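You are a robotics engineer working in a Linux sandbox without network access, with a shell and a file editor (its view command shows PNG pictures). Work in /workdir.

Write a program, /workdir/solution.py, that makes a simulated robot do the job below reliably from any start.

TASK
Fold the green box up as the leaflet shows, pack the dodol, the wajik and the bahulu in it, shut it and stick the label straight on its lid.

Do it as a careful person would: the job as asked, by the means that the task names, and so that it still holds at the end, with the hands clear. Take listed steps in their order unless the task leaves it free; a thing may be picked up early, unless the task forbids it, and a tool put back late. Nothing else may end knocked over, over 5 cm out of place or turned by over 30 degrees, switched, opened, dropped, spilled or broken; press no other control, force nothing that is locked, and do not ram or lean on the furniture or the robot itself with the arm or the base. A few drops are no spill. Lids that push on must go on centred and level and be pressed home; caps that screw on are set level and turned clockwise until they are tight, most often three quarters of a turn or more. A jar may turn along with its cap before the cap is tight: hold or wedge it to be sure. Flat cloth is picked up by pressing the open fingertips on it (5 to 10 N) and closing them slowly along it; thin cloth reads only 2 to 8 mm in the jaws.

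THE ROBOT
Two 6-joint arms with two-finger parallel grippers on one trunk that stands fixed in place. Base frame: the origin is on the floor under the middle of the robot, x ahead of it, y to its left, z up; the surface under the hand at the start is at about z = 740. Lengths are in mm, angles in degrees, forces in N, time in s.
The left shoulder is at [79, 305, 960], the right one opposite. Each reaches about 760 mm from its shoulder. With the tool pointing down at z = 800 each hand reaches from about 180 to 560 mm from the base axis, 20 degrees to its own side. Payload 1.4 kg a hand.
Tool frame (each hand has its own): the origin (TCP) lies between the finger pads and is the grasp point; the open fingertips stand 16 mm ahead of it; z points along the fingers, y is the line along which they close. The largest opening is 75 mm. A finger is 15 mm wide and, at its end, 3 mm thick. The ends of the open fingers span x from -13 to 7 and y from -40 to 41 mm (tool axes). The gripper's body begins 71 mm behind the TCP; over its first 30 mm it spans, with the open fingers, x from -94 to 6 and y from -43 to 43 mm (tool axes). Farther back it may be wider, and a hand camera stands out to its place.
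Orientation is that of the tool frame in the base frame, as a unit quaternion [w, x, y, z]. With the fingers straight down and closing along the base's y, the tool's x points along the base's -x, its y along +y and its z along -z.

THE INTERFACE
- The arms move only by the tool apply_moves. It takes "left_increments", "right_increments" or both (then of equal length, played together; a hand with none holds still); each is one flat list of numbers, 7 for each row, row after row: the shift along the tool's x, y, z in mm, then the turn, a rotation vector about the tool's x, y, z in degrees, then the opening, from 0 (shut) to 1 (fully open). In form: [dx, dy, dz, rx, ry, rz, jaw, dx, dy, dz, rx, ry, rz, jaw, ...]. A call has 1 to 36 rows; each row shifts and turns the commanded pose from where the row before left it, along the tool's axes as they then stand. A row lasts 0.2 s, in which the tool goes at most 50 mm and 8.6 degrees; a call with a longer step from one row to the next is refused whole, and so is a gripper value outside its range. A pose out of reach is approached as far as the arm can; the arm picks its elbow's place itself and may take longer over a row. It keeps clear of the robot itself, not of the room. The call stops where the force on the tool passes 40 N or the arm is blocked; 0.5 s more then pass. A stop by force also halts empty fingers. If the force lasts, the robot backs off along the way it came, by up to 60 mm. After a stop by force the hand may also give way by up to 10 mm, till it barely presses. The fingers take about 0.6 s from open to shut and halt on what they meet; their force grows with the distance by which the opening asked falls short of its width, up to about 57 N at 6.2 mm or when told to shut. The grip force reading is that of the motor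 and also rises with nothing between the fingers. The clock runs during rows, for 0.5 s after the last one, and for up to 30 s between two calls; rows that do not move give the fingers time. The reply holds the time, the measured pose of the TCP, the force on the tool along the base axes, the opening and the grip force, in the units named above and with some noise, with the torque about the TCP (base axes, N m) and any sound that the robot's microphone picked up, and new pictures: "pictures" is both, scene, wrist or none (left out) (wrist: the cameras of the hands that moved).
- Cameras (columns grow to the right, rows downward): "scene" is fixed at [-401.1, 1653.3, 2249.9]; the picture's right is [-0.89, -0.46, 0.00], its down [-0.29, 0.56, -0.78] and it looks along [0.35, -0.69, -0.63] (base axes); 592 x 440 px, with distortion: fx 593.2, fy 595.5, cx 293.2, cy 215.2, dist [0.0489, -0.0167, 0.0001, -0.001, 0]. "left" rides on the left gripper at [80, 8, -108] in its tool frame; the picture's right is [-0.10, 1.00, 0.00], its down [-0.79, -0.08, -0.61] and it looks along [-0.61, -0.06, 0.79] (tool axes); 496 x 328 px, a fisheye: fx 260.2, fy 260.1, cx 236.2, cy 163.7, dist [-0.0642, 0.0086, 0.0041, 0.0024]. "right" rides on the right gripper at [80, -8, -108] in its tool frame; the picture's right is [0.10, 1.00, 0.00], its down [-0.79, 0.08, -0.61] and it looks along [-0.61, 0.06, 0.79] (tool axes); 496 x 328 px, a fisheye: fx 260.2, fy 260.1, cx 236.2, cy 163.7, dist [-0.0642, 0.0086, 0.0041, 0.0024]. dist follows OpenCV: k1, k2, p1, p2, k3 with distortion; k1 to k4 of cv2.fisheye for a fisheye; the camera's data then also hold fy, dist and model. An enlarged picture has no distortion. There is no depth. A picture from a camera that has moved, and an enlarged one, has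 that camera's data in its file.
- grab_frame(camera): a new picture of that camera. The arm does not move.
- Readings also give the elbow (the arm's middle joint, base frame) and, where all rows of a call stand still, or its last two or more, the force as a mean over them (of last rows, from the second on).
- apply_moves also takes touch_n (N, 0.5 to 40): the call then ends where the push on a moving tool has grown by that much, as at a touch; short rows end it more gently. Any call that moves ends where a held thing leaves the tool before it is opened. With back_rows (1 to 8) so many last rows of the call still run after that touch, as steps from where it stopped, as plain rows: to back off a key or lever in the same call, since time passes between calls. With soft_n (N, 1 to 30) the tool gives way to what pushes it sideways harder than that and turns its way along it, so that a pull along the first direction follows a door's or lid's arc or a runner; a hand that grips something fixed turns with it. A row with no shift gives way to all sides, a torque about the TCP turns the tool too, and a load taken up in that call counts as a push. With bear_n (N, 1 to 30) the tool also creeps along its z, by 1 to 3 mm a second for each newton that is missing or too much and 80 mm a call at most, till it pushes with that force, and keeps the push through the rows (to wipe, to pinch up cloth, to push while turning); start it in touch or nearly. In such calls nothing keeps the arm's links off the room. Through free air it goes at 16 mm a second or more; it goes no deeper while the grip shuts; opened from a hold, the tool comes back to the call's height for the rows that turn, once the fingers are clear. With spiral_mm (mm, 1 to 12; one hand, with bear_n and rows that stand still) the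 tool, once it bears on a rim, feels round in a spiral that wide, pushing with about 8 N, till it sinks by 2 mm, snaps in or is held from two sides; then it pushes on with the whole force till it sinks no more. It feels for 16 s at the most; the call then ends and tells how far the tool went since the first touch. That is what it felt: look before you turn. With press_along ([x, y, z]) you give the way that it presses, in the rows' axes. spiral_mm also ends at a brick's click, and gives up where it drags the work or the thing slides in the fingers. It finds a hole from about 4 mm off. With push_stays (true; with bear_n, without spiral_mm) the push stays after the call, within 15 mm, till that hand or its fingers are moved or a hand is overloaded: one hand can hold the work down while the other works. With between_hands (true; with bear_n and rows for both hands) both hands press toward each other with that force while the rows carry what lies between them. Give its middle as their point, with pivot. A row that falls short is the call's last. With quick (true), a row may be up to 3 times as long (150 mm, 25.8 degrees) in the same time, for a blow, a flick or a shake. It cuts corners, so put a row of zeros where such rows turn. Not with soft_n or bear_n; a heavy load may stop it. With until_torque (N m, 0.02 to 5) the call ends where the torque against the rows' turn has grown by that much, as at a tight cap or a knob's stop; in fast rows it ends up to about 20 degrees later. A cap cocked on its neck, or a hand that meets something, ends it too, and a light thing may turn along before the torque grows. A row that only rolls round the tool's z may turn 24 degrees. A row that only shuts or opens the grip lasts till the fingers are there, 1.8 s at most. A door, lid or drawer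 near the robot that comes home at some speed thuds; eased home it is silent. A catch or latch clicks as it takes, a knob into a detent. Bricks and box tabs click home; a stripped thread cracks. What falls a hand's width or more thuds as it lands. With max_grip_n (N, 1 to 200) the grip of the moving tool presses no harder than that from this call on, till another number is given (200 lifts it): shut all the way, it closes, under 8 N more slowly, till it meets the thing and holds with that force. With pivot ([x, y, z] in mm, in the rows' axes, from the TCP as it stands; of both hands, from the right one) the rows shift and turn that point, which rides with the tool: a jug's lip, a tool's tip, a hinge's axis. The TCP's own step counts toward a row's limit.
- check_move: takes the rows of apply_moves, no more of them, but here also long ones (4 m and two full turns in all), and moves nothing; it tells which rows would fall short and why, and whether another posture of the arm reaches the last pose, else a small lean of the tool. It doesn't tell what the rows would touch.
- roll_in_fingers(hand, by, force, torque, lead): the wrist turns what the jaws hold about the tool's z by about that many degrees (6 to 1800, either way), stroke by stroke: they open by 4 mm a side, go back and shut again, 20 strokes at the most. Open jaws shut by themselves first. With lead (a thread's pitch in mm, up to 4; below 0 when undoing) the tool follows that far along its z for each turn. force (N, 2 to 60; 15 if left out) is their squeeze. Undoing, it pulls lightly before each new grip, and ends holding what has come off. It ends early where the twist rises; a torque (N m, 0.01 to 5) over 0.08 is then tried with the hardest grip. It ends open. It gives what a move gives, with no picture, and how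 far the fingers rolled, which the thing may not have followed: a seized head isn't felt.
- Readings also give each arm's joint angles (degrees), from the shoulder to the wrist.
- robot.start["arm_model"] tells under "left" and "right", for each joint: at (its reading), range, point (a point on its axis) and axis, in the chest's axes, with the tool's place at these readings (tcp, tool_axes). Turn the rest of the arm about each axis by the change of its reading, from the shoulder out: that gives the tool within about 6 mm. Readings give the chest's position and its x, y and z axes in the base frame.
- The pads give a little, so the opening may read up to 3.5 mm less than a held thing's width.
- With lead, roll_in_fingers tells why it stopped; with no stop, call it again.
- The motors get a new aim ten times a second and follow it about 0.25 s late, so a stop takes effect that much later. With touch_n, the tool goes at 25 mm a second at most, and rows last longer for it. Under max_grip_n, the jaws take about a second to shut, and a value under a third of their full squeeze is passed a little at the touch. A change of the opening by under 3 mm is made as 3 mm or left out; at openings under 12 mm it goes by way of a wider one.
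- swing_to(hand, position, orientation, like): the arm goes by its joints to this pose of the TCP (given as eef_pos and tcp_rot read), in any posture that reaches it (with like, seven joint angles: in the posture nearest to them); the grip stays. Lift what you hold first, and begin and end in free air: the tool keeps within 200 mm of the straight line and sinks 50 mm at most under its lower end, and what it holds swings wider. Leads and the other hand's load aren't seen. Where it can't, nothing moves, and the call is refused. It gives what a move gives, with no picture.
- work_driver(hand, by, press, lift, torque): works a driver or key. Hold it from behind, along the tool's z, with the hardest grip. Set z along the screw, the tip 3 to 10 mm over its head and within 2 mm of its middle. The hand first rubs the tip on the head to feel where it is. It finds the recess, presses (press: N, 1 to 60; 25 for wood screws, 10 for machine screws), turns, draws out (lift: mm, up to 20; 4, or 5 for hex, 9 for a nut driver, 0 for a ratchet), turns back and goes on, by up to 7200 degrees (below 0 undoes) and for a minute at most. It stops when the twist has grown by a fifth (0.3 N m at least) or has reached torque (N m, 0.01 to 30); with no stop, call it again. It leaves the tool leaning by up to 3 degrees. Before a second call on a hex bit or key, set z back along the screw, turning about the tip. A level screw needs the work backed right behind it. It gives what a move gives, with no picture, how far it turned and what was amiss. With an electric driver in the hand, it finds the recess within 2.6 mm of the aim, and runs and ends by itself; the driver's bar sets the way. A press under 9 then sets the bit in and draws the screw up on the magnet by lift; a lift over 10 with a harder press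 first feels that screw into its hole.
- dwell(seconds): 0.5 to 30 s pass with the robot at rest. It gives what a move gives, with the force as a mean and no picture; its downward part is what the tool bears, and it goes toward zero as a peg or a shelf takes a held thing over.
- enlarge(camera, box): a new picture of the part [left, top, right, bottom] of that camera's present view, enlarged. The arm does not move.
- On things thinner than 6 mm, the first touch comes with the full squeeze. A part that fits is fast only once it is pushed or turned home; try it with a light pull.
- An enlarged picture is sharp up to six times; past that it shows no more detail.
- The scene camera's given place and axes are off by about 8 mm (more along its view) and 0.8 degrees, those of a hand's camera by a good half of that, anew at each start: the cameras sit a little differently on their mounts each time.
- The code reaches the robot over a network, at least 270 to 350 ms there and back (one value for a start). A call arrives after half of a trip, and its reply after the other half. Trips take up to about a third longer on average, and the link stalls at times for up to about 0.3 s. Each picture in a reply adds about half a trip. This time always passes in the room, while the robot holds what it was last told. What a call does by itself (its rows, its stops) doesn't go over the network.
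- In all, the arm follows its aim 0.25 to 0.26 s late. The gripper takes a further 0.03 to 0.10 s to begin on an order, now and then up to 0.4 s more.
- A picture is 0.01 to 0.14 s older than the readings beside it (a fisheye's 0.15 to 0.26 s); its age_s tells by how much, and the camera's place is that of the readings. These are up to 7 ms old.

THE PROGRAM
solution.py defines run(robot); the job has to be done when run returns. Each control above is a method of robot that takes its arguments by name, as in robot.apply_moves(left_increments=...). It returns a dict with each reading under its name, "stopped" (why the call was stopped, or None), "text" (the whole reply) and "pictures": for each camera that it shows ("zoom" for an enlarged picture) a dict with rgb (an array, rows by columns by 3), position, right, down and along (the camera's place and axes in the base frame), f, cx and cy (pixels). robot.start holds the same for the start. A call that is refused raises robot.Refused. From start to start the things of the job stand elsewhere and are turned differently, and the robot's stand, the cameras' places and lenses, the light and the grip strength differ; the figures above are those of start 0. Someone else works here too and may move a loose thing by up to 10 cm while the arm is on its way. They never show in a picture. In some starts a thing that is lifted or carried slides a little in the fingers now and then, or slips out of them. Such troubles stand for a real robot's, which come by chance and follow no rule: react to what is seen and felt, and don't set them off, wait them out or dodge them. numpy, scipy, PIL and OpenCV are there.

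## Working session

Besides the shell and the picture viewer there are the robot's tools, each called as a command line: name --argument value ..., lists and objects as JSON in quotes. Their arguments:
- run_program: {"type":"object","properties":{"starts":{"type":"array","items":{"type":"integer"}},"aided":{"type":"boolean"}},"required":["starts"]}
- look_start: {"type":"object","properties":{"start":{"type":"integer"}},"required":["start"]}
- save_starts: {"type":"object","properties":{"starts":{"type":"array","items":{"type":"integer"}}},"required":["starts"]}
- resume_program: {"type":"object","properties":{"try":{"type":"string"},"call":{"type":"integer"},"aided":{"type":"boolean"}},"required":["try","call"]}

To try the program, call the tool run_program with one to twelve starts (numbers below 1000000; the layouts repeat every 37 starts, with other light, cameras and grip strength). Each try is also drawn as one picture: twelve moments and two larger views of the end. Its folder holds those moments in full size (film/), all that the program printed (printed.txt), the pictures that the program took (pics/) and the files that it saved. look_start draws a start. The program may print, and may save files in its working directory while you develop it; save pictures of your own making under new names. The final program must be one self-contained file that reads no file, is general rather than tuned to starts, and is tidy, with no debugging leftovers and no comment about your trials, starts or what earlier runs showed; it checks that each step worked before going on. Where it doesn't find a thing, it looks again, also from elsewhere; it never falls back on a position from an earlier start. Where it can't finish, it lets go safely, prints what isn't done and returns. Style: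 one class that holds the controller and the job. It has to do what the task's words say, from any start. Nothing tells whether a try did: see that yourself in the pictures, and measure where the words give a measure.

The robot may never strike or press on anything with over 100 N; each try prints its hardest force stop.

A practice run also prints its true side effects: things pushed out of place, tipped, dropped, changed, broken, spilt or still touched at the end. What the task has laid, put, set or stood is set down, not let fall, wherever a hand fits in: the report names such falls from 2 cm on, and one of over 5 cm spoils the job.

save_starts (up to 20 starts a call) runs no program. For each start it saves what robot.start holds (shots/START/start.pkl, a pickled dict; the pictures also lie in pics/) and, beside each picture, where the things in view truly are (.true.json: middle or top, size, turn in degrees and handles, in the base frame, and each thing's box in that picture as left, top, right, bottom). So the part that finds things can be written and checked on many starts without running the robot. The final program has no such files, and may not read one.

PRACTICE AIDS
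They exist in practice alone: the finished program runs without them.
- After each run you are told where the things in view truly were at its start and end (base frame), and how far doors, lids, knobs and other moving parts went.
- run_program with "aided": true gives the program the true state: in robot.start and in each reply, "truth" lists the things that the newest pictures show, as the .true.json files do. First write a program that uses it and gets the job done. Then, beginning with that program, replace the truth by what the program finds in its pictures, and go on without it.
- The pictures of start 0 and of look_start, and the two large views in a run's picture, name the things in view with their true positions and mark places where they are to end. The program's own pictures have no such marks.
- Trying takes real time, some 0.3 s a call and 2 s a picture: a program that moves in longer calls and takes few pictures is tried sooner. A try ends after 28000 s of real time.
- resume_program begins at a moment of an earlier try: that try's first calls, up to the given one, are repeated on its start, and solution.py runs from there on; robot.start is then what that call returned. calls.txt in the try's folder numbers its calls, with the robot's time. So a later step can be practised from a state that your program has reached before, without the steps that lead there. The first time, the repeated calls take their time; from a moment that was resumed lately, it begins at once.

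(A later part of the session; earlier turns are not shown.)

```bash
cd /workdir; cat src/50_pack.py
```

```text
    # ---------------------------------------------------------------- packing

    @staticmethod
    def sweet_grips():
        """The poses of a hand on a sweet, and their costs."""
        lean, offset = choices(GRIP_LEANS, GRIP_OFFSETS)
        return placed(spin(Z, 90) @ spin(Y, 180 + lean), np.c_[0 * lean, offset, 3 + 0 * lean],
                      np.c_[-6.3 * np.sign(lean), 0 * lean, 0 * lean]), abs(lean) / 4 + abs(offset) / 3

    def sweet_step(self, title, name, places, costs, jaws, grips=None):
        """A hand comes down to a sweet at one of some places (box frame), changes its opening and goes up again."""
        poses, grip_costs = self.sweet_grips()
        k, grip = choices(range(len(places)), range(len(poses)) if grips is None else grips)
        goals = places[k] @ poses[grip]
        lifts = ((0, -36, 92), (0, -4, 72), (0, -2, 24)) if title == "put" else ((0, 0, 55), (0, 0, 24))
        ways = [to(shift(lift) @ goals, step=20) for lift in lifts]
        step = self.step(f"{title} the {name}", self.put, costs[k] + grip_costs[grip], (name, *self.packed),
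                         above=[dict(ways[0], jaw=jaws[0])], near=ways[1:], down=[to(goals, step=8)],
                         jaw=[to(jaw=jaws[1], rows=2)], up=[dict(way) for way in ways[::-1]])
        step.grips, step.name, step.places, step.down = grip, name, places[k], goals
        return step

    def takes(self, name, grips=None, askew=False):
        """The jobs that take a sweet off the table, the best first. Askew, the fingers turn it as they close."""
        yaw, roll = choices((0, 16, -16, 32, -32), (0, 9, -9)) if askew else np.zeros((2, 1))
        turns = pose(spin(Z, yaw) @ spin(Y, roll), np.outer(abs(roll) / 2.6, Z))
        places = inv(self.box) @ self.things[name][1] @ np.vstack([turns, pose(spin(Z, 180)) @ turns])
        step = self.sweet_step("take", name, places, np.tile(abs(yaw) / 2 + abs(roll), 2), (OPEN if askew else 68, SWEET[0]), grips)
        return sorted((job for h in HANDS for job in self.variants(step, h, self.box, 0, 60)), key=lambda job: job.cost)

    def take(self, job):
        """Takes a sweet with a light grip, after a last look at it from above."""
        h, name = job.hand, job.step.name
        planned = self.things[name][1]
        self.approach(job)
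        view = self.shoot(h)
        seen = view.found.get(name)
        if seen is None and self.sweet_at(view, name, carry(planned, np.outer((-34, -27, 27, 34), Y) + SWEET * Z)).sum() > 1:
            seen = planned
        if seen is None or norm(seen[:3, 3] - planned[:3, 3]) > 20:
            raise Snag(f"the {name} is not where it was")
        turn = wrap(2 * (heading(seen) - heading(planned))) / 2
        job.place = planar(*seen[:2, 3], heading(planned) + turn) @ inv(planned) @ self.box
        for phase in ("near", "down"):
            self.play(job, phase)
            self.settle(h)
        self.arms[h].load = 40
        self.play(job, "jaw", max_grip_n=SWEET_GRIP)
        self.await_jaws(h)
        self.note(name, None)
        self.check_grip(h, name)
        self.play(job, "up")
        self.check_grip(h, name)

    def nudge_step(self, name, side, end):
        """Shut fingers push a sweet's long side, in the middle or at one end, to where it is easier to take."""
        place, shoulder = self.things[name][1], self.arms["left"].points[0]
        shares = np.array([0, 0.25, 0.5, 0.75, 1])
        moves = swing(-17 * end * Y, Z, 60 * side * end * shares) if end else shift(np.outer(shares, -70 * side * X))
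        start, after = (carry(inv(place @ move), shoulder)[:2] for move in moves[[0, -1]])
        turns, tilts = uprights((20, 36, 50, 58))
        turns = spin(Z, np.degrees(np.arctan2(start[1], start[0]))) @ turns
        balls, radii = carry(pose(turns, 8 * Z), self.fingers[:, :3]), self.fingers[:, 3]
        out = SWEET[0] / 2 + np.where(balls[..., 2] - radii < SWEET[2], radii - side * balls[..., 0], 0).max(1).clip(max=13)
        goals = inv(self.box) @ place @ pose(turns, carry(moves, np.c_[side * out, 29 * end + 0 * out, 8 + 0 * out]))
        clear = shift((inv(self.box) @ place)[:3, 0] * side * 7) @ goals[0]
        costs = tilts / 12 + out / 8 + max(norm(after) - 560, 260 - norm(after), 0) / 2 + abs(unit(after)[0]) * (8 if norm(after) < 625 else -12)
        step = self.step("push the " + name, self.nudge, costs, (name,), above=[to(shift(0, 0, 40) @ clear, jaw=0)], near=[to(clear, step=12)],
                         push=[to(goal, step=9) for goal in goals], leave=[to(shift(0, 0, 50) @ goals[-1])])
        step.name, step.aim = name, place @ moves[-1]
        return step if norm(after) < max(norm(start), 610) else None

    def free_sweet(self, name):
        """Pushes a sweet that can't be taken as it lies, or moves the box away from it."""
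        steps = [self.nudge_step(name, side, end) for side in (1, -1) for end in (1, 0, -1)]
        jobs = [self.arrange(step, self.box) for step in steps if step]
        if any(jobs):
            return self.nudge(min(filter(None, jobs), key=lambda job: job.step.costs[job.hand][job.index]))
        self.obstacles[name] = block(self.things[name][1], np.array([170, 170, 200]))
        self.advance([(0, self.spread_step(0))], move=True)

    def nudge(self, job):
        self.approach(job)
        self.play(job, "near", max_grip_n=200)
        self.settle(job.hand)
        self.play(job, "push")
        self.note(job.step.name, job.step.aim)
        self.play(job, "leave")

    def check_grip(self, h, name):
        if not SWEET[0] - 8 < self.width(h) < SWEET[0] + 5:
            self.arms[h].load = 0
            raise Snag(f"the {name} is not in the fingers")

    def sweet_at(self, view, name, points):
        """Whether a view shows a sweet's wrapper at each of some points."""
        return sample(np.float32(self.wrappers(view)[name]), project(view.camera, carry(inv(self.eye(view)), points)), 0) > 0.5

    def slipped(self, job, view):
        """How far the sweet has slid along itself in the fingers, from where its nearer end is seen."""
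        h, step = job.hand, job.step
        sweet = self.where(h) @ inv(step.down[job.index]) @ step.places[job.index]
        way = np.sign(carry(inv(sweet), self.eye(view)[:3, 3])[1])
        offs = np.arange(-18.0, 19)
        height = SWEET[2] * (abs(carry(inv(sweet), self.eye(view)[:3, 3])[1]) < SWEET[1] / 2)
        seen = self.sweet_at(view, step.name, carry(sweet, np.outer(way * (SWEET[1] / 2 + offs), Y) + height * Z))
        return sweet[:3, 1] * way * (offs[seen].max() + 0.5 if seen.any() else 0)

    def put(self, job):
        """Sets down the sweet that a hand carries."""
        h, a = job.hand, self.arms[job.hand]
        self.begin(job)
        self.check_grip(h, job.step.name)
        job.place = shift(-self.slipped(job, self.shoot(h)) * (1, 1, 0)) @ job.place
        self.play(job, "near")
        self.settle(h)
        self.check_grip(h, job.step.name)
        self.play(job, "down")
        self.move({h: to(force=-1.5 * Z, rows=2)})
        self.note(job.step.name, job.place @ job.step.places[job.index] @ shift(0, 0, -job.step.places[job.index, 2, 3]))
        a.load = 0
        self.play(job, "jaw")
        self.play(job, "up")

    def put_step(self, name, places, costs, takes=None):
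        """The step that sets a sweet down at one of some places: with any grip, or with those by which it can be taken."""
        grips = takes and sorted({job.step.grips[job.index] for job in takes})
        step = self.sweet_step("put", name, np.vstack([places, places @ pose(spin(Z, 180))]), np.tile(costs, 2), (SWEET[0], SWEET[0] + 7), grips)
        for h in HANDS if takes else ():
            step.gaps[h][~np.isin(step.grips, [job.step.grips[job.index] for job in takes if job.hand == h])] = -1
        return step

    def free_spots(self, grips):
        """Poses (box frame) on the free table at which the left hand can take a sweet with one of some grips, and their costs."""
        x, y, yaw = choices(np.arange(self.table_edge + 80, 540, 40), range(100, 520, 40), range(0, 360, 24))
        places = planar(x, y, yaw)
        blocks = [*self.obstacles.values(), *self.box_slabs().values(), block(self.box, np.array([200, 110, 3]))]
        room = np.min([box_distance(carry(inv(frame), places[:, :3, 3] + 30 * Z), low - 200 * Z, high) for frame, low, high in blocks], 0)
        q, spare = self.motor_angles("left", places[:, None] @ self.sweet_grips()[0][grips])
        k = np.flatnonzero((room > 55) & (spare.max(1) > 8))
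        k = k[self.room(self.body("left", q[k, spare[k].argmax(1)], OPEN)) > 8]
        costs = self.random.uniform(0, 8, len(k)) - np.minimum(room[k], 130) / 4 - np.minimum(spare[k].max(1), 20) / 2
        best = np.argsort(costs)[:24]
        return inv(self.box) @ places[k[best]], costs[best]

    def shift_sweet(self, take, put, grips):
        """Takes a sweet and sets it down. If that fails with it still held, sets it down on the table."""
        try:
            self.take(take)
            put.step.run(put)
        except Snag as snag:
            if self.arms[take.hand].load:
                with suppress(Snag):
                    self.check_grip(take.hand, take.step.name)
            self.recover(snag)
            self.inspect(take.hand, {})
            for step in (put.step, self.put_step(take.step.name, *self.free_spots(grips), [take])) * 2:
                step.gaps[take.hand][step.grips != take.step.grips[take.index]], step.gaps[OTHER[take.hand]][:] = -1, -1
                job = self.arms[take.hand].load and self.arrange(step, self.box)
                with suppress(Snag):
                    job and self.put(job)

    def spread_step(self, x):
        """Shut fingers go down between the sweets and open, to make room for one more in the middle."""
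        y, flip, lean = choices((4, -4, -12), (1, -1), (0, 14, -14, 24, -24, 32, -32))
        goals = placed(spin(Z, 90 * flip) @ spin(Y, 180 + lean), np.c_[0 * y, y, 8 + 0 * y], np.c_[-6.3 * np.sign(lean), 0 * y, 0 * y])
        return self.step("make room", self.play_all, abs(lean) / 4 + abs(y - 4), tuple(SWEETS), above=[to(shift(x, -24, 80) @ goals, jaw=OPEN)],
                         near=[to(jaw=0, rows=3), to(shift(x, -4, 60) @ goals), to(shift(x, 0, 22) @ goals, step=25)],
                         down=[to(shift(x, 0, 0) @ goals, step=8)],
                         spread=[to(shift(x * (ROOM - jaw) / ROOM, 0, 0) @ goals, jaw=jaw, rows=2) for jaw in (20, 32, 44, ROOM)],
                         leave=[to(jaw=40, rows=2), to(shift(0, -4, 60) @ goals), to(shift(0, -24, 80) @ goals)])

    def play_all(self, job):
        self.begin(job)
        for phase in list(job.step.phases)[1:]:
            self.play(job, phase, max_grip_n=200)
            if phase == "near":
                self.settle(job.hand)

    def pack(self, name):
        """One try at bringing a sweet into the box, or a step toward it. Tells whether it was there already."""
        if name in self.packed:
            return True
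        if self.packed:
            self.view_inside()
        xs = np.arange(-34.0, 35)
        ends = [carry(spot, np.outer((-42, 0, 42), Y))[:, 0] for other, spot in self.packed.items() if other != name]
        room = np.min([abs(xs[:, None] - end).min(1) - SWEET[0] / 2 for end in ends] or [99 - xs], 0)
        x, room = xs[room.argmax()], room.max()
        if 6 < room < 27.5 and self.failures.get("make room", 0) < 3:
            self.advance([(0, self.spread_step(x))])
            return
        self.seek(name)
        if name in self.packed:
            return
        slot = planar(x, 2, 0, 2 * HALF_CARD + SWEET[2] * (room < 26))[None]
        step = self.put_step(name, slot, np.zeros(1))
        grips = np.unique(step.grips[step.gaps["left"] >= min(step.gaps["left"].max(), 1)])
        takes = self.takes(name, grips)
        step = takes and self.put_step(name, slot, np.zeros(1), takes)
        put = step and self.arrange(step, self.box)
        if takes and not put:
            return self.advance([(0, step)], move=True)
        if not put:
            takes = self.takes(name) or self.takes(name, askew=True)
            put = takes and self.arrange(self.put_step(name, *self.free_spots(grips), takes[:12]), self.box)
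        if not put:
            return self.free_sweet(name)
        take = next(job for job in takes if job.hand == put.hand and job.step.grips[job.index] == put.step.grips[put.index])
        self.shift_sweet(take, put, grips)
        self.seek(name)

    # ---------------------------------------------------------------- shutting

    def squeeze_step(self, name, handle, yaw, peak):
        """One finger sweeps a flap of the upright lid round and squeezes it toward the lid, which the other finger backs.

        The other hand steadies the lid by another of its flaps.
        """
        panel, rest, lid = self.panels[name], self.angles[name], self.folded()["lid"]
        spots, leans = ((0, 24, -24, 48, -48), (0, 14, -14, 28, -28)) if name == "tuck" else ((178 * panel.axis[1],), (40, 30, 48, 55, 20))
        spot, flip, lean = choices(spots, (1, -1), leans)
        x, costs = panel.axis * flip[:, None], abs(lean - leans[0]) / 5 - spot * (panel.axis @ self.panels[handle].way) / 3 * (name == "tuck")
        lean = lean * np.where(x[:, 1] > 0.5, -1, 1)
        turns = spin(panel.axis, -yaw) @ aimed(-panel.way * cos(lean[:, None]) + x * sin(lean[:, None]), x)
        after = self.set_by(rest, peak, FLAP_TIME)

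        def at(a, share=1.0, clear=0, back=0, radius=44, **more):
            frame, wide = self.folded({name: a})[name], max(a, 90)
            jaw = radius * max(sin(wide) / cos(yaw), sin(wide + yaw)) + 3 + (peak - wide) / 10
            tip = np.c_[-6.3 * np.sign(lean), np.sign(turns[:, 2, 1]) * (jaw / 2 + 2.7 * max(cos(a), 0)), 0 * flip]
            point = carry(frame, (panel.hinge + radius * panel.way + panel.axis * spot[:, None]) * (1, 1, 0) - clear * Z)
            force = frame[:3, 2] * (1, a < 100, 1) * share * self.moment(name, a if share == 1 else peak) / radius
            return to(placed(lid[:3, :3] @ turns, point, tip) @ shift(0, 0, -back), jaw=jaw, at=tip, force=force, angles={name: a}, **more)

        angles = [a for a in (15, 30, 45, 60, 75, 90, 105, 120, 134) if rest + 6 < a < peak - 6]
        step = self.step(
            f"bend {name} at {yaw} by {handle}", self.push, costs, (name, "lid"), True,
            above=[at(rest, 0, 15, 65)], over=[at(rest, 0, 15)] + [at(a, rows=1 + (a > 100)) for a in (rest, *angles, peak)],
            leave=[at(after + (peak - after) * t, t, radius=38 - 6 * t, rows=3) for t in (0.72, 0.35, 0)]
            + [at(after - 6, 0, 8, radius=38), at(after - 6, 0, 8, 60)])
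        step.holds, step.after, step.disturbs = dict(over=FLAP_TIME), {name: after}, ["lid", handle]
        spots, depth = ((10, -10, 35, -35, 58, -58), 38) if handle == "tuck" else ((160 * self.panels[handle].axis[1],), 20)
        ways, _, costs = self.pinch_ways(handle, spots, (0, 14, -14, 28, -28, 42, -42, 55, -55), self.angles[handle], depth, True)
        step.holders, step.hold = self.step("hold", None, costs, (handle,), above=ways[:1], on=[dict(ways[1], angles={name: 125})]), 3.0 if name == "tuck" else 1.0
        return step

    def shut_step(self, heel, bent):
        """The front finger pushes the tuck down till the jaws hold tuck and lid as a wedge. The hand swings the wedge over
        till the tuck's end is behind the front wall and lets the tuck go, and the rear finger pushes the lid home."""
        spot, flip, lean = choices((0, 24, -24, 48, -48), (1, -1), (0, 14, -14, 28, -28))
        x, costs = X * flip[:, None], abs(lean) / 4 + abs(spot) / 8
        upright = aimed(-Z * cos(lean[:, None]) + x * sin(lean[:, None]), x)
        start, rest, corner = self.angles["lid"], self.angles["tuck"], self.panels["tuck"].hinge * Y
        first, caught = np.clip(start, 28, 48), max(rest + 12, 100)

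        def at(angles, tilt, point, finger, jaw, force, **more):
            tip = np.c_[-6.3 * np.sign(lean), finger * np.sign(upright[:, 1, 1]) * jaw / 2, 0 * lean]
            return to(placed(spin(X, tilt) @ upright, point + X * spot[:, None], tip), jaw=jaw, at=tip, force=force, angles=angles, **more)

        def on_tuck(lid, tuck, clear=0, up=0, **more):
            angles = {"lid": lid, "tuck": tuck}
            frames = self.folded(angles)
            front, rear, normal = carry(frames["tuck"], corner + 43 * Y), carry(frames["lid"], corner - heel * Y), frames["lid"][:3, 2]
            tilt = max(np.degrees(np.arctan2(*(rear - front)[:0:-1])), -14)
            jaw = (rear - front) @ normal / (spin(X, tilt) @ Y @ normal) + clear
            push = frames["tuck"][:3, 2] * self.moment("tuck", tuck) / 43 if clear else normal * self.moment("lid", lid) / 90 - Z * 1.2
            return at(angles, tilt, front + up * Z, -1, min(jaw, OPEN), push, **more)

        def on_lid(lid, back, tilt=0, jaw=OPEN, up=0, press=0.8, **more):
            point = carry(self.folded({"lid": lid})["lid"], corner - back * Y)
            return at({"lid": lid, "tuck": 90 + (90 - lid) * 0.7}, tilt, point + up * Z, 1, jaw, -Z * press, **more)

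        above = on_tuck(start, rest, OPEN, 55)
        step = self.step(
            "shut the lid", self.shut, costs, ("lid", "tuck"), above=[above], near=[on_tuck(start, rest, OPEN, 12)],
            over=[on_tuck(start + (first - start) * t, rest + (caught - rest) * t ** 1.5, 12 - 9 * t, rows=2) for t in (0, 0.25, 0.5, 0.75, 1)],
            down=[on_tuck(max(lid, first), np.interp(lid, (first, first + 16), (caught, bent)) if lid < 52 else bent, rows=2)
                  for lid in (32, 37, 42, 47, 52, 57, 62, 66)],
            home=[on_lid(67, heel, 13, 56, rows=3), on_lid(69, heel - 4, rows=3), on_lid(80, 34, rows=3), on_lid(90, 26, press=3.5, rows=4), to(rows=2)],
            press=[on_lid(90, 26, press=LID_PRESS, rows=4)], leave=[on_lid(90, 26, press=0, rows=4), on_lid(90, 26, up=70, press=0)],
            away=[dict(above, angles={"lid": 45})])
        step.after, step.disturbs, tuck = {"lid": 90}, ["tuck"], self.set_by(rest, bent, 6)
        step.mishaps = [{"lid": lid, "tuck": tuck if lid < 60 else 90 + (90 - lid) * 0.7} for lid in (15, 30, 46, 66, 78)]
        return step

    def shut(self, job):
        h = job.hand
        self.begin(job)
        for phase in ("near", "over", "down", "home"):
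            self.play(job, phase, max_grip_n=200)
            if phase in ("near", "over"):
                self.settle(h)
        self.clicks = 0
        if self.where(h)[2, 3] < self.arms[h].goal[2, 3] + 7:
            self.angles["tuck"] = 90
            self.play(job, "press")
            self.wait(2 if self.clicks else FLAP_TIME)
        self.play(job, "leave")
        self.play(job, "away")

    def press_step(self, title, points, force):
        """Shut fingertips press straight down on some points, one after the other."""
        turns, tilts = uprights()
        ways = []
        for point in points:
            ways += [to(pose(turns, point + 9 * Z), force=0 * Z, rows=2), to(pose(turns, point), force=-2 * Z),
                     to(force=-force * Z, rows=2), to(rows=2), to(pose(turns, point + 9 * Z), force=0 * Z, rows=2)]
        return self.step(title, self.play_all, tilts / 3, tuple(self.panels), above=[to(pose(turns, points[0] + 70 * Z), jaw=OPEN)],
                         near=[to(jaw=0, rows=3), to(pose(turns, points[0] + 15 * Z))], press=ways,
                         leave=[to(pose(turns, points[-1] + 70 * Z))])

    def shut_lid(self):
        """One try at shutting the lid, at a place where it can then be labelled. Tells whether it was shut already."""
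        a = self.angles
        if a["lid"] > 86:
            return True
        steps = []
        if a["lid"] < 20:
            steps = [(abs(yaw) / 10, self.squeeze_step(side + " wing", "tuck", yaw, 148))
                     for side in HANDS if a[side + " wing"] < 81 for yaw in (0, 18, -18)]
            steps = steps or [(abs(yaw) / 10, self.squeeze_step("tuck", side + " wing", yaw, TUCK_PEAK))
                              for side in HANDS if a["tuck"] < 52 for yaw in (0, 15, -15)]
        if a["lid"] > 64 and not self.failures.get("press the lid home"):
            steps = [(0, self.press_step("press the lid home", [LID - 40 * Y + x * X for x in (0, 55, -55)], 15))]
            steps[0][1].after = {"lid": 90}
        if not steps:
            bent, lay = 138 + min(a["lid"], 40) / 5, self.lay_step(self.peels())
            steps = [(abs(heel - 48), self.shut_step(heel, bent)) for heel in (48, 52, 44)]
            for _, step in steps:
                step.needs = [lay]
            self.failures.pop("press the lid home", 0)
        self.advance(steps)

    # ---------------------------------------------------------------- labelling

    @staticmethod
    def label_grips(places):
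        """Poses of a hand that holds the end of a label at some places; their slopes, and which finger is below."""
        k, slope, flip = choices(range(len(places)), (45, 35, 55, 65), (1, -1))
        turns = aimed(Y * cos(slope[:, None]) - Z * sin(slope[:, None]), X * flip[:, None])
        return places[k], pose(turns, -LABEL_GRIP * Y), slope, flip

    def peel_step(self):
        """A hand pinches the end of the label that stands out from the feeder, and draws the label off."""
        places, grips, slopes, flips = self.label_grips((inv(self.box) @ self.things["label"][1])[None])
        step = self.step("peel the label", self.peel, abs(slopes - 40) / 2, ("label", "feeder"),
                         above=[to(places @ grips @ shift(0, 0, -60), jaw=44)], near=[to(places @ grips @ shift(0, 0, -25))],
                         on=[to(places @ grips)], pinch=[to(jaw=22, rows=2), to(places @ grips @ shift(0, 0, -1), jaw=0, rows=4)],
                         off=[to(places @ shift(0, -back, up) @ grips, step=6) for back, up in ((6, 8), (18, 30), (30, 85))])
        step.flips = flips
        return step

    def peels(self):
        step = self.peel_step()
        return sorted((job for h in HANDS for job in self.variants(step, h, self.box, 0, 8)), key=lambda job: job.cost)

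    def peel(self, job):
        h = job.hand
        self.approach(job)
        for phase in ("near", "on"):
            self.play(job, phase)
            self.settle(h)
        self.play(job, "pinch", max_grip_n=200)
        self.play(job, "off")

    def lay_step(self, peels, middle=LID):
        """The label's free end is set on the lid and the rest lowered after it; the other hand holds it while the fingers leave."""
        places, grips, slopes, flips = self.label_grips(planar(*middle[:2], np.array([0, 180]), middle[2]))
        free = LABEL[1] / 2 + LABEL_GRIP

        def at(angle, up=0, back=0, jaw=0, **more):
            lifts = np.c_[0 * slopes, LABEL_DRAG + free * (1 - cos(angle)) - back + jaw / 2 * sin(slopes),
                          free * sin(angle) + up + (3 + jaw / 2) * cos(slopes)]
            return to(places @ shift(lifts) @ grips, jaw=jaw, **more)

        step = self.step("lay the label", self.lay, abs(slopes - 45) / 2, tuple(self.panels), True,
                         above=[at(slopes, 40, angles={"lid": 90, "tuck": 90})], near=[at(slopes, 12)],
                         down=[at(slopes * share, step=6) for share in (1, 0.75, 0.5, 0.25, 0)] + [to(force=-2 * Z, rows=2)],
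                         leave=[at(0 * slopes, 1, 0, 20, force=0 * Z, rows=3), at(0 * slopes, 3, 34, 20, step=5), at(0 * slopes, 60, 50, 20)])
        step.spots, step.hold = [middle + (x, y, 0) for x in (0, 16, -16) for y in (-32, -22, 22, 32)], 7.0
        step.held_from = -4
        for h in HANDS:
            step.gaps[h][~np.isin(flips, [job.step.flips[job.index] for job in peels if job.hand == h])] = -1
        step.flips = flips
        return step

    def lay(self, job):
        self.begin(job)
        self.play(job, "near")
        self.settle(job.hand)
        self.play(job, "down")
        with suppress(Snag):
            self.hold(job)
        self.play(job, "leave")
        self.end(job)

    def label_on_lid(self, middle=LID):
        """The label's pose in the box frame, if it is seen lying on the lid."""
        view = self.view_of("right", self.box @ shift(middle), np.r_[LABEL * 1.5, 0], (190, 260))
        if view and self.look("right", view):
            place = self.spot_label(view, carry(self.box, middle), 45, True)
            return None if place is None else inv(self.box) @ place
        return None

    def stick_label(self, middle=LID):
        """One try at taking the label to the lid and rubbing it on. Tells whether it is there."""
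        self.seek_label()
        peels = self.peels()
        lay = self.arrange(self.lay_step(peels, middle), self.box)
        if not lay:
            raise Snag("the label can't be brought to the lid")
        self.peel(next(job for job in peels if job.hand == lay.hand and job.step.flips[job.index] == lay.step.flips[lay.index]))
        self.lay(lay)
        place = self.label_on_lid(middle)
        if place is not None:
            spots = carry(place, [(x, y, 0) for x, y in ((0, 0), (-19, 29), (19, 29), (19, 0), (19, -29), (-19, -29), (-19, 0))])
            self.advance([(0, self.press_step("press the label on", spots, 7))])
        return place is not None
```

```bash
cd /workdir; cat src/25_things.py; cat ex/dev.py ex/x2.py ex/res.py
```

```text
    # ---------------------------------------------------------------- seeing the other things

    def footprints(self, view, mask):
        """For each whole blob of a mask, the rectangle (pose, sides) on which it stands if it is as high as a sweet."""
        eye, whole = self.eye(view), cv2.erode(view.free, np.ones((5, 5), np.uint8), borderValue=0)
        for blob in cv2.findContours(mask, cv2.RETR_EXTERNAL, cv2.CHAIN_APPROX_NONE)[0]:
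            ways = rays(view.camera, blob[:, 0]) @ eye[:3, :3].T
            if len(blob) < 50 or ways[:, 2].max() > -0.12 or whole[blob[:, 0, 1], blob[:, 0, 0]].mean() < 0.95:
                continue
            area, cut = cv2.intersectConvexConvex(*(
                cv2.convexHull(np.float32(eye[:2, 3] + ways[:, :2] / ways[:, 2:] * (TABLE + z - eye[2, 3]))) for z in (0, SWEET[2])))
            if area > 500:
                middle, sides, yaw = cv2.minAreaRect(cut)
                yield planar(*middle, yaw + 90 * (sides[0] > sides[1])), np.sort(sides)

    def wrappers(self, view):
        """For each sweet, the pixels that have the colour of its wrapper."""
        red, green, blue = np.moveaxis(view.rgb / self.arms[view.hand].white, -1, 0)
        warm, hue = (red - blue > 0.26 * red + 0.02) & (red > green), (green - blue) / np.maximum(red - blue, 1e-3)
        return {name: warm & (hue > low) & (hue < high) for name, (low, high) in SWEETS.items()}

    def notice(self, view):
        """Notes the sweets that a view shows whole. Returns their poses."""
        found = {}
        for name, mask in self.wrappers(view).items():
            mask = cv2.morphologyEx(np.uint8(mask) * view.free, cv2.MORPH_OPEN, np.ones((2, 2), np.uint8))
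            options = []
            for place, sides in self.footprints(view, cv2.morphologyEx(mask, cv2.MORPH_CLOSE, np.ones((7, 7), np.uint8))):
                far = norm(place[:3, 3] - self.eye(view)[:3, 3])
                off = abs(sides - SWEET[:2]).max() / (4.2 + 0.012 * far + 15 * self.in_tray(place))
                if off < 1 and far < 700 and self.table_edge < place[0, 3] < self.table_edge + 620:
                    options.append((off, far, place))
            if options:
                _, far, found[name] = min(options, key=lambda option: option[0])
                old_far, old = self.things.get(name, (999, np.eye(4)))
                if far < max(old_far, 330) or norm(old[:3, 3] - found[name][:3, 3]) > 0.04 * far:
                    self.note(name, found[name], far)
        return found

    def spot_label(self, view, middle, reach, on_lid=False):
        """The pose of the light label within reach of a point: on the dark lid, or standing out from the dark feeder."""
        red, eye = view.rgb[..., 0] / np.percentile(view.rgb[..., 0], 90), self.eye(view)
        light = np.where(view.free & (on_lid | (view.green < 0.2 * view.light + 3)), red, np.nan)

        def shades(places, points):
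            frames = inv(eye) @ planar(*places.T, middle[2])
            return sample(light, project(view.camera, carry(frames, np.c_[points, 0 * points[:, 0]])))

        def share(hits, values):
            return hits.sum(1) / (hits.shape[1] - 0.5 * np.isnan(values).sum(1))

        def match(places):
            paper, ground = shades(places, np.transpose(choices((-21, 0, 21), (-5, 10, 22, 33)))), shades(places, dark)
            around = shades(places, beyond)
            hidden = (carry(inv(planar(*places.T)), eye[:3, 3])[:, :2] - (0, 44)) @ np.sign(np.fix((beyond - (0, 44)) / 70)).T > 50
            around = np.where(hidden | on_lid, np.nan, around)
            return share(paper > 0.6, paper) * share(ground < 0.55, ground) ** 2 * (1 - (around < 0.45).sum(1) / 6).clip(0)

        dark = np.transpose(choices((-46, -40, 40, 46), (2, 22, 44)))
        dark = np.vstack([dark, -dark] if on_lid else [dark, np.transpose(choices((-44, -15, 15, 44), (52, 70, 86)))])
        beyond = np.array([(x, y) for x in (-76, 76) for y in (5, 30, 58, 85)] + [(x, y) for x in (-44, -14, 14, 44) for y in (-56, 118)])
        places = np.stack(choices(*(np.arange(-reach, reach, 10.0) + v for v in middle[:2]), [0]), -1)
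        places = places[(places[:, 0] > self.table_edge + 40) & (norm(places[:, :2] - eye[:2, 3]) < 1.8 * (eye[2, 3] - middle[2]))]
        ring = np.c_[cos(np.arange(0, 360, 30)), sin(np.arange(0, 360, 30))]
        places = places[((shades(places, 20 * ring) > 0.6).sum(1) > 6) & ((shades(places, 56 * ring) < 0.55).sum(1) > 3)]
        if not len(places):
            return None
        places = (places[:, None] + np.outer(np.arange(0, 360, 15), Z)).reshape(-1, 3)
        places = places[np.argsort(-match(places))[:8]]
        rim = np.array([(1, -1), (1, 1), (-1, 1), (-1, -1), (1, -1)]) * LABEL / 2
        points, ways = dotted(rim if on_lid else np.maximum(rim[:4], (-99, -6)), 5)
        for size in (6, 4, 3, 2, 1, 0.6, 0.4):
            places = np.vstack([places, np.repeat(places, 60, 0) + self.random.normal(0, size, (60 * len(places), 3))])
            inner, outer = (shades(places, points + ways[:, ::-1] * (d, -d)) for d in (-min(size, 1) - 0.6, size + 0.8))
            places = places[np.argsort(-np.nan_to_num(inner - outer).mean(1) - match(places) * min(size / 2, 1))[:8]]
        return planar(*places[0], middle[2]) if match(places[:1])[0] > 0.75 else None

    def seek_label(self):
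        """Finds the label on its feeder and looks at it from close by."""
        for attempt in range(20):
            place = self.things.get("label", (0, None))[1]
            if place is not None and attempt % 5 < 4:
                view = self.view_of("right", place, np.r_[LABEL + 30, 0], (190, 260))
            else:
                place = planar(self.table_edge + self.random.uniform(150, 380), self.random.uniform(-480, -200), 0)
                view = self.view_of("right", place, np.array([200, 200, 0]), (340, 430))
            if view and self.note_label(view) < 300 and norm(six(inv(place) @ self.things["label"][1]) * (3, 3, 3, 1, 1, 1)) < 9:
                return
        raise Snag("the label can't be found")

    def note_label(self, view):
        """Notes the label and its feeder if a view shows them. Returns how far from the camera they are."""
        place = self.spot_label(view, (self.table_edge + 300, -350, TABLE + FEEDER[2]), 330)
        if place is None:
            return 999
        self.note("label", place)
        self.note("feeder", place @ shift(0, 40, -FEEDER[2]))
        return norm(place[:3, 3] - self.eye(view)[:3, 3])

    def in_tray(self, place):
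        return self.angles["left outer"] > 60 and (abs(carry(inv(self.box), place[:3, 3])[:2]) < (80, 40)).all()

    def note(self, name, place, far=999):
        """Keeps a thing's pose, and from how far it was seen. A sweet may be in the box; with no pose it is in the hand."""
        for known in (self.things, self.obstacles, self.packed):
            known.pop(name, None)
        if place is None:
            return
        if name in SWEETS and self.in_tray(place):
            self.packed[name] = shift(0, 0, 2 * HALF_CARD) @ inv(self.box) @ place
        else:
            self.things[name] = far, place
            self.obstacles[name] = block(place, {"feeder": FEEDER + 4, "label": np.r_[LABEL, 1]}.get(name, SWEET))

    def view_of(self, h, place, size, far):
        """Takes a hand's camera to where it sees a block whole, as nearly from above as it can."""
        goals, ways = self.vantages(h, place[:3, 3], far, 1500, 42, 0.38)
        corners = carry(inv(self.box) @ place, np.transpose(choices((-0.6, 0, 0.6), (-0.6, 0, 0.6), (0, 1))) * size)
        eyes = goals @ self.arms[h].mount
        ways += 400 * (1 - unit(eyes[:, :3, 3] - place[:3, 3])[:, 2]) + self.random.uniform(0, 40, len(ways))
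        near, poses = np.argsort(ways)[:70], list(self.folded().values())
        unseen = np.array([1 - self.in_sight(h, goals[k], corners, poses).mean() for k in near])
        for k in near[np.argsort(ways[near] + 1500 * unseen)[:4]]:
            with suppress(Snag):
                self.reach(h, goals[k], OPEN)
                return self.shoot(h)
        return None

    def view_inside(self):
        """A view of the inside of the tray. The box's place is taken anew from it."""
        view = self.view_of("left", self.box @ shift(0, 0, 21), np.array([130, 76, 0]), (215, 290))
        if view and self.look("left", view):
            view.found = self.notice(view)
        return view

    def seek(self, name):
        """Looks at a sweet from close by. If it isn't there, looks in the box and all over the table."""
        spots = [(x, y) for y in (320, 120, 480, -100) for x in (self.table_edge + 130, self.table_edge + 340)]
        for attempt in range(24):
            if name in self.things and attempt % 3 < 2:
                place = self.things[name][1]
                view = self.view_of("left" if place[1, 3] > -60 else "right", place, SWEET, (210, 290))
            elif self.angles["left outer"] > 60 and attempt % 6 in (0, 2):
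                view = self.view_inside()
            else:
                spots.append(spots.pop(0))
                view = self.view_of("left", planar(*spots[-1], 0), np.array([200, 200, 0]), (340, 430))
            if view and name in view.found and norm(self.eye(view)[:3, 3] - view.found[name][:3, 3]) < 380:
                return self.note(name, view.found[name], 300)
        raise Snag(f"the {name} can't be found")

    def find_table_edge(self, views):
        """The x of the table's near edge: where most views show the plain top ending, on the way to the robot."""
        floor = carry(self.box, np.c_[self.panels["floor"].outline, np.zeros(4)])
        xs, votes = np.arange(min(floor[:, 0].min(), 330) + 50, 90, -2), 0
        for view in views:
            eye = self.eye(view)
            past_plate = (xs + np.outer((PLATE[0][2] - TABLE, PLATE[1][2] - TABLE), eye[0, 3] - xs) / (eye[2, 3] - TABLE)).min(0)
            local = carry(inv(eye), np.stack(np.meshgrid(xs, np.arange(-400.0, 400, 8), [TABLE]), -1)[:, :, 0])
            pixels = project(view.camera, local).astype(np.float32)
            rgb, free = (cv2.remap(image, pixels[..., 0], pixels[..., 1], cv2.INTER_LINEAR)
                         for image in (view.rgb / self.arms[view.hand].white, view.free))
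            free = (free > 0) & (unit(local)[..., 2] > 0.55) & (past_plate > PLATE[1][0] + 18)
            steps = norm(cv2.blur(rgb[:, 3:] - rgb[:, :-3], (1, 3)))
            plain = (free & (rgb.min(-1) > np.maximum(0.8 * rgb.max(-1), 0.4)))[:, :-3] & (steps < 0.07)
            run = np.lib.stride_tricks.sliding_window_view(plain[:, :-4], 10, 1).all(-1)
            coloured = rgb.min(-1) < 0.65 * rgb.max(-1) - 0.03
            votes = votes + (run & (steps[:, 12:-1] > 0.12) & (free & ~coloured)[:, 16:]).sum(0)
        votes = np.convolve(votes, np.ones(5), "same")
        return xs[13 + votes.argmax()] if votes.max() > 40 else xs[0] - 50

import os, pickle, re, time, traceback
np.set_printoptions(precision=1, suppress=True, linewidth=220)
START = int(re.findall(r'start(\d+)', os.getcwd() + 'start0')[0])
OUT = open('out.txt', 'w', buffering=1)
def short(k): return ''.join(w[0] for w in k.split()) if ' ' in k else k
def say(*a): __import__('builtins').print(*a, file=OUT)
class Spy:
    def __init__(s, robot):
        s.r, s.start, s.n, s.truth, s.Refused = robot, robot.start, 0, {}, robot.Refused
        s.note(robot.start)
    def note(s, r):
        s.fresh = {t['name']: t for t in r.get('truth', [])}; s.truth.update(s.fresh); vars(s).setdefault('lately', set()).update(s.fresh)
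        for k, v in r.items():
            if ('sound' in k or 'heard' in k or 'micro' in k): say('   SOUND', k, v)
            if 'out of reach' in k: say('   STOPPED', k, v)
        for l in r.get('text', '').split('\n'):
            if re.search('click|thud|sound|hear|microph|crack', l): say('   TEXT', l[:200]); s.clicks = vars(s).get('clicks', 0) + ('click' in l)
        if r.get('stopped'): say('   STOPPED', r['stopped'])
        return r
    def __getattr__(s, k):
        f = getattr(s.r, k)
        def g(**kw): s.n += 1; return s.note(f(**kw))
        return g
class Dev(Packer):
    def __init__(s, robot):
        s.views = []; super().__init__(Spy(robot))
    def now(s, n): return s.robot.truth.get('green box ' + {'front': 'front wall', 'back': 'back wall', 'tuck': 'tuck flap'}.get(n, n.replace('inner', 'inner wall').replace('outer', 'outer wall').replace('top', 'wall top').replace('wing', 'lid wing')), {}).get('now', 0.0)
    def cheat(s):
        for n in list(s.panels)[1:]: s.angles[n] = s.now(n)
    def state(s, tag, *hs):
        o = f"[{s.robot.n}] {tag} t={s.reply['t']}"
        B = s.box
        for h in hs:
            M = s.where(h); o += f" | {h[0]} tip{carry(inv(B), M[:3, 3])} err{(M[:3, 3] - s.arms[h].goal[:3, 3]) @ B[:3, :3]} F{s.reply[h + '_wrist_force'] @ B[:3, :3]} w{s.width(h)} g{s.reply.get(h + '_gripper_force', 0):.0f}"
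        tr = s.robot.fresh.values()
        say(o, *[f"B{t['centre'][0]:.0f},{t['centre'][1]:.0f},{t['centre'][2]:.0f},{t['yaw']:.0f},{t['tilt']}" for t in tr if t['name'] == 'green box'],
            *[''.join(w[0] for w in t['name'].split()[2:]) + '=%.1f' % t['now'] for t in sorted(tr, key=lambda t: t['name']) if 'now' in t and abs(t['now']) > .5])
    def look(s, h, view=None, guesses=({},)):
        view = view or s.shoot(h); t = time.time(); n = len(s.box_places)
        a0, u0, b0 = dict(s.angles), dict(s.unsure), s.box_places[-1:]; f = super().look(h, view, guesses)
        s.views.append(dict(h=h, n=s.robot.n, reply={k: v for k, v in s.reply.items() if k not in ('pictures', 'text')}, camera=view.camera, q=view.q, truth=dict(s.robot.truth), angles=a0, unsure=u0, guesses=guesses, learnt={k: s.arms[k].learnt for k in HANDS}, box=b0, balls=view.balls, fit=f and dict(eye=f.eye, normal=f.normal, pull=f.pull), place=len(s.box_places) - 1))
        say(f"  look {h} [{s.robot.n}]", 'NONE' if f is None else f"hits {f.hits} {f.share:.2f} misfit {s.looks[-1].misfit:.0f} place {s.box_places[-1]} {'NEW' * (len(s.box_places) > n)} " + ' '.join(f'{short(k)}={v:.0f}({s.now(k):.0f})~{f.doubt[k]:.1f}' for k, v in f.angles.items() if abs(v - s.now(k)) > 3 or k in guesses[0]), f'{time.time() - t:.1f}s')
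        return f
    def dump(s):
        pickle.dump(dict(views=s.views, start={k: v for k, v in s.robot.start.items()}, learnt={h: s.arms[h].learnt for h in HANDS}), open('log.pkl', 'wb'))
def run(robot):
    p = Dev(robot)
    try: experiment(p)
    except Exception: say(traceback.format_exc())
    p.dump()
def _begin(s, job):
    g = job.step.goals[job.index, 0]
    say(f"=== {job.step.title} by {job.hand} t={s.reply['t']} cost {job.cost:.0f} along {g[:3, 2] * 10} box {s.box_places[-1]}", 'to %s' % np.r_[job.way[-1, :2, 3], heading(job.way[-1])] if hasattr(job, 'way') else ''); Packer.begin(s, job)
def _play(s, job, phase, scale=1.0, **o):
    Packer.play(s, job, phase, scale, **o); s.state(f'{phase} x{scale:.2f}', job.hand, *([job.holder.hand] if job.holder else []))
Dev.begin, Dev.play = _begin, _play
def _recover(s, e): say('SNAG', e); Packer.recover(s, e)
Dev.recover = _recover
def print(*a): pass
import glob
def _begin(s, job):
    c = vars(s).setdefault('count', {}); key = job.step.title
    if key.split()[0] in ('roll', 'raise', 'shut', 'lift', 'bend', 'push'): c[key] = c.get(key, 0) + (1 if key[:4] in 'roll shut' else .4)
    g = job.step.goals[job.index, 0]
    say(f"=== {job.step.title} by {job.hand} t={s.reply['t']} cost {job.cost:.0f} along {g[:3, 2] * 10} box {s.box_places[-1]}", 'to %s' % np.r_[job.way[-1, :2, 3], heading(job.way[-1])] if hasattr(job, 'way') else ''); Packer.begin(s, job)
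def _play(s, job, phase, **o):
    Packer.play(s, job, phase, **o); phase = phase if isinstance(phase, str) else 'f%.0f' % phase[0]['force'][2]; s.state(phase, job.hand, *([job.holder.hand] if job.holding else []))
    if re.search(SNAP, job.step.title + ':' + phase): zoom(s, s.where(job.hand)[:3, 3], job.step.title + ':' + phase)
def zoom(s, point, tag='', half=46):
    if SIM(s): return
    c = s.robot.start['pictures']['scene']; u, v = np.clip(project(c, carry(inv(camera_pose(c)), point)), 50, (540, 390))
    r = s.robot.enlarge(camera='scene', box=[int(u - half), int(v - half * .75), int(u + half), int(v + half * .75)])
    im = cv2.resize(r['pictures']['zoom']['rgb'][..., ::-1], (400, 300), interpolation=cv2.INTER_AREA); cv2.putText(im, f'{s.robot.n} {tag}', (4, 14), 0, .45, (0, 255, 255), 1); cv2.imwrite(f'z{s.robot.n:04d}.png', im)
Dev.begin, Dev.play = _begin, _play
SNAP = '^(roll|raise|bend|peel|lay|shut).*:(over|down|squeeze|leave|on|off|home|press|away)'
def _recover(s, e): say('SNAG', e); Packer.recover(s, e)
Dev.recover = _recover
def print(*a): pass
def SIM(p): return 'err' in vars(p.robot.r)
def _fit_mount(p, view):
    if not SIM(p): return Packer.fit_mount(p, view)
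    h = view.hand; a = p.arms[h]
    a.mean[12:18] = a.learnt[12:18] = p.robot.r.err[h][12:18] + p.random.normal(0, 1, 6) * np.repeat((.08, .5), 3); a.weight[12:18, 12:18] = np.diag(np.repeat((.1, .6), 3) ** -2.)
Dev.fit_mount = _fit_mount
def true_pose_of(p, name, z=TABLE):
    t = p.robot.truth[name]; return vars(p).get('offset', np.eye(4)) @ planar(*t['centre'][:2], t['yaw'], z)
def report_things(p):
    for name, (far, place) in [*p.things.items(), *((k, (0, p.box @ v)) for k, v in p.packed.items())]:
        key = {'feeder': 'label feeder'}.get(name, name)
        if key in p.robot.truth:
            d = inv(true_pose_of(p, key)) @ place; say(f'   thing {name} far {far:.0f} at {place[:2, 3]} {heading(place):.0f} off {d[:2, 3]} {wrap(2 * heading(d)) / 2:.1f}')
def start_up(p):
    p.get_bearings(); t = p.robot.truth['green box']; p.offset = p.box @ inv(planar(*t['centre'][:2], t['yaw']))
    say('edge', p.table_edge, 'offset', p.offset[:2, 3], heading(p.offset), 't', p.reply['t']); report_things(p)
def checkpoint(p, k):
    if SIM(p):
        v, p.views = p.views, []; log = p.robot.r.__dict__.pop('log', None)
        pickle.dump((p.__dict__ | dict(robot=None), p.robot.r, p.robot.n), open(f'ck{k}.pkl', 'wb')); p.views = v; p.robot.r.log = log
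    else: pickle.dump((p.__dict__ | dict(robot=None, views=[]), p.robot.start, p.robot.truth, p.robot.n), open(f'ck{k}_call{p.robot.n}.pkl', 'wb')); p.dump()
def true_place(s):
    M = true_pose_of(s, 'green box'); return np.r_[M[:2, 3], heading(M)]
def TN(n): return 'green box ' + {'front': 'front wall', 'back': 'back wall', 'tuck': 'tuck flap'}.get(n, n.replace('inner', 'inner wall').replace('outer', 'outer wall').replace('top', 'wall top').replace('wing', 'lid wing'))
def _inspect(s, h, after, *more):
    s.robot.lately = set(); ok = Packer.inspect(s, h, after, *more); off = wrap(s.box_places[-1] - true_place(s))
    fresh = [n for n in list(s.panels)[1:] if TN(n) in s.robot.lately]
    bad = {n: (round(s.angles[n]), round(s.now(n))) for n in fresh if 'top' not in n and abs(s.flap_angle(n) - s.now(n) - (s.now(n.replace('inner', 'top')) if 'inner' in n else 0)) > 9 + 5 * ('wing' in n or 'ear' in n)}
    if norm(off * (1, 1, 3)) > 12 and 'green box' in s.robot.lately: bad['place'] = off
    if bad or not ok: say('   INSPECT', ok, bad)
    if bad and CHEAT:
        s.angles.update({n: s.now(n) for n in fresh}); s.unsure = dict.fromkeys(s.unsure, 2.)
        if 'place' in bad: s.box_places.append(true_place(s)); s.adjust(); s.touched = True; s.look(h)
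    return ok
CHEAT = False
def _anchor(s, h):
    a = s.read_pose(h); t = s.reply['t']; Packer.anchor(s, h); say('   ANCHOR', h, s.arms[h].adrift, six(inv(a) @ s.read_pose(h)), s.reply['t'] - t)
Dev.anchor = _anchor
Dev.inspect = _inspect
def _persist(s, lack, one_try, tries):
    def f():
        s.k = vars(s).get('k', 0) + 1; checkpoint(s, s.k); say(f'steps {s.k} {lack}')
        if s.reply['t'] > LIMIT or s.k > STEPS or max([0, *vars(s).get('count', {}).values()]) > REPEAT: raise Over
        try: return one_try()
        except (Snag, Over): raise
        except Exception: say(traceback.format_exc()); s.errors = vars(s).get('errors', 0) + 1; raise Snag('error') if s.errors < 3 else Over
    Packer.persist(s, lack, f, tries)
Dev.persist = _persist
def stages(p):
    p.persist('fold', p.fold_tray, 75); say('TRAY DONE')
    for name in SWEETS: p.persist(name, lambda: p.pack(name), 12); report_things(p)
    try: p.persist('shut', p.shut_lid, 9)
    except (Snag, Over) as e:
        say('SHUT FAILED', repr(e)); p.count = {}
        if p.angles['lid'] < 70: raise
    p.persist('label', p.stick_label, 3); p.inspect('left', {'lid': 90}); say('ALL DONE')
def experiment(p, first=0):
    if not first: start_up(p); checkpoint(p, 0)
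    try: stages(p)
    except (Over, Snag) as e: say('END', repr(e))
    p.state('end')
LIMIT, STEPS, REPEAT = 2150, 130, 3.3
TUCK_PEAK = 150 if START in (1, 6, 11, 16, 20) else 112
def split(s, job, phase, **o):
    ways = job.step.phases[phase]
    for k, w in enumerate(ways): job.step.phases[f'{phase}{k}'] = [w]; s.play(job, f'{phase}{k}', **o)
def resumed(robot, path):
    state, start, truth, n = pickle.load(open(path, 'rb'))
    p = Dev.__new__(Dev); p.__dict__.update(state); p.robot = Spy(robot); p.robot.start, p.robot.n = start, n; p.robot.truth = {**truth, **p.robot.truth}
    return p
def _press_tabs(s, job):
    s.watch = job.hand
    try: Packer.press_tabs(s, job)
    finally: s.watch = None
    say('TABS', job.step.title, 'clicks', s.clicks, 't', s.reply['t'])
    if not s.clicks: s.count[job.step.title] = s.count.get(job.step.title, 0) + NOCLICK
NOCLICK = 0.5
def _wait(s, seconds):
    Packer.wait(s, seconds)
    if vars(s).get('watch'): s.state(f'wait{seconds}', s.watch)
Dev.press_tabs, Dev.wait = _press_tabs, _wait
```

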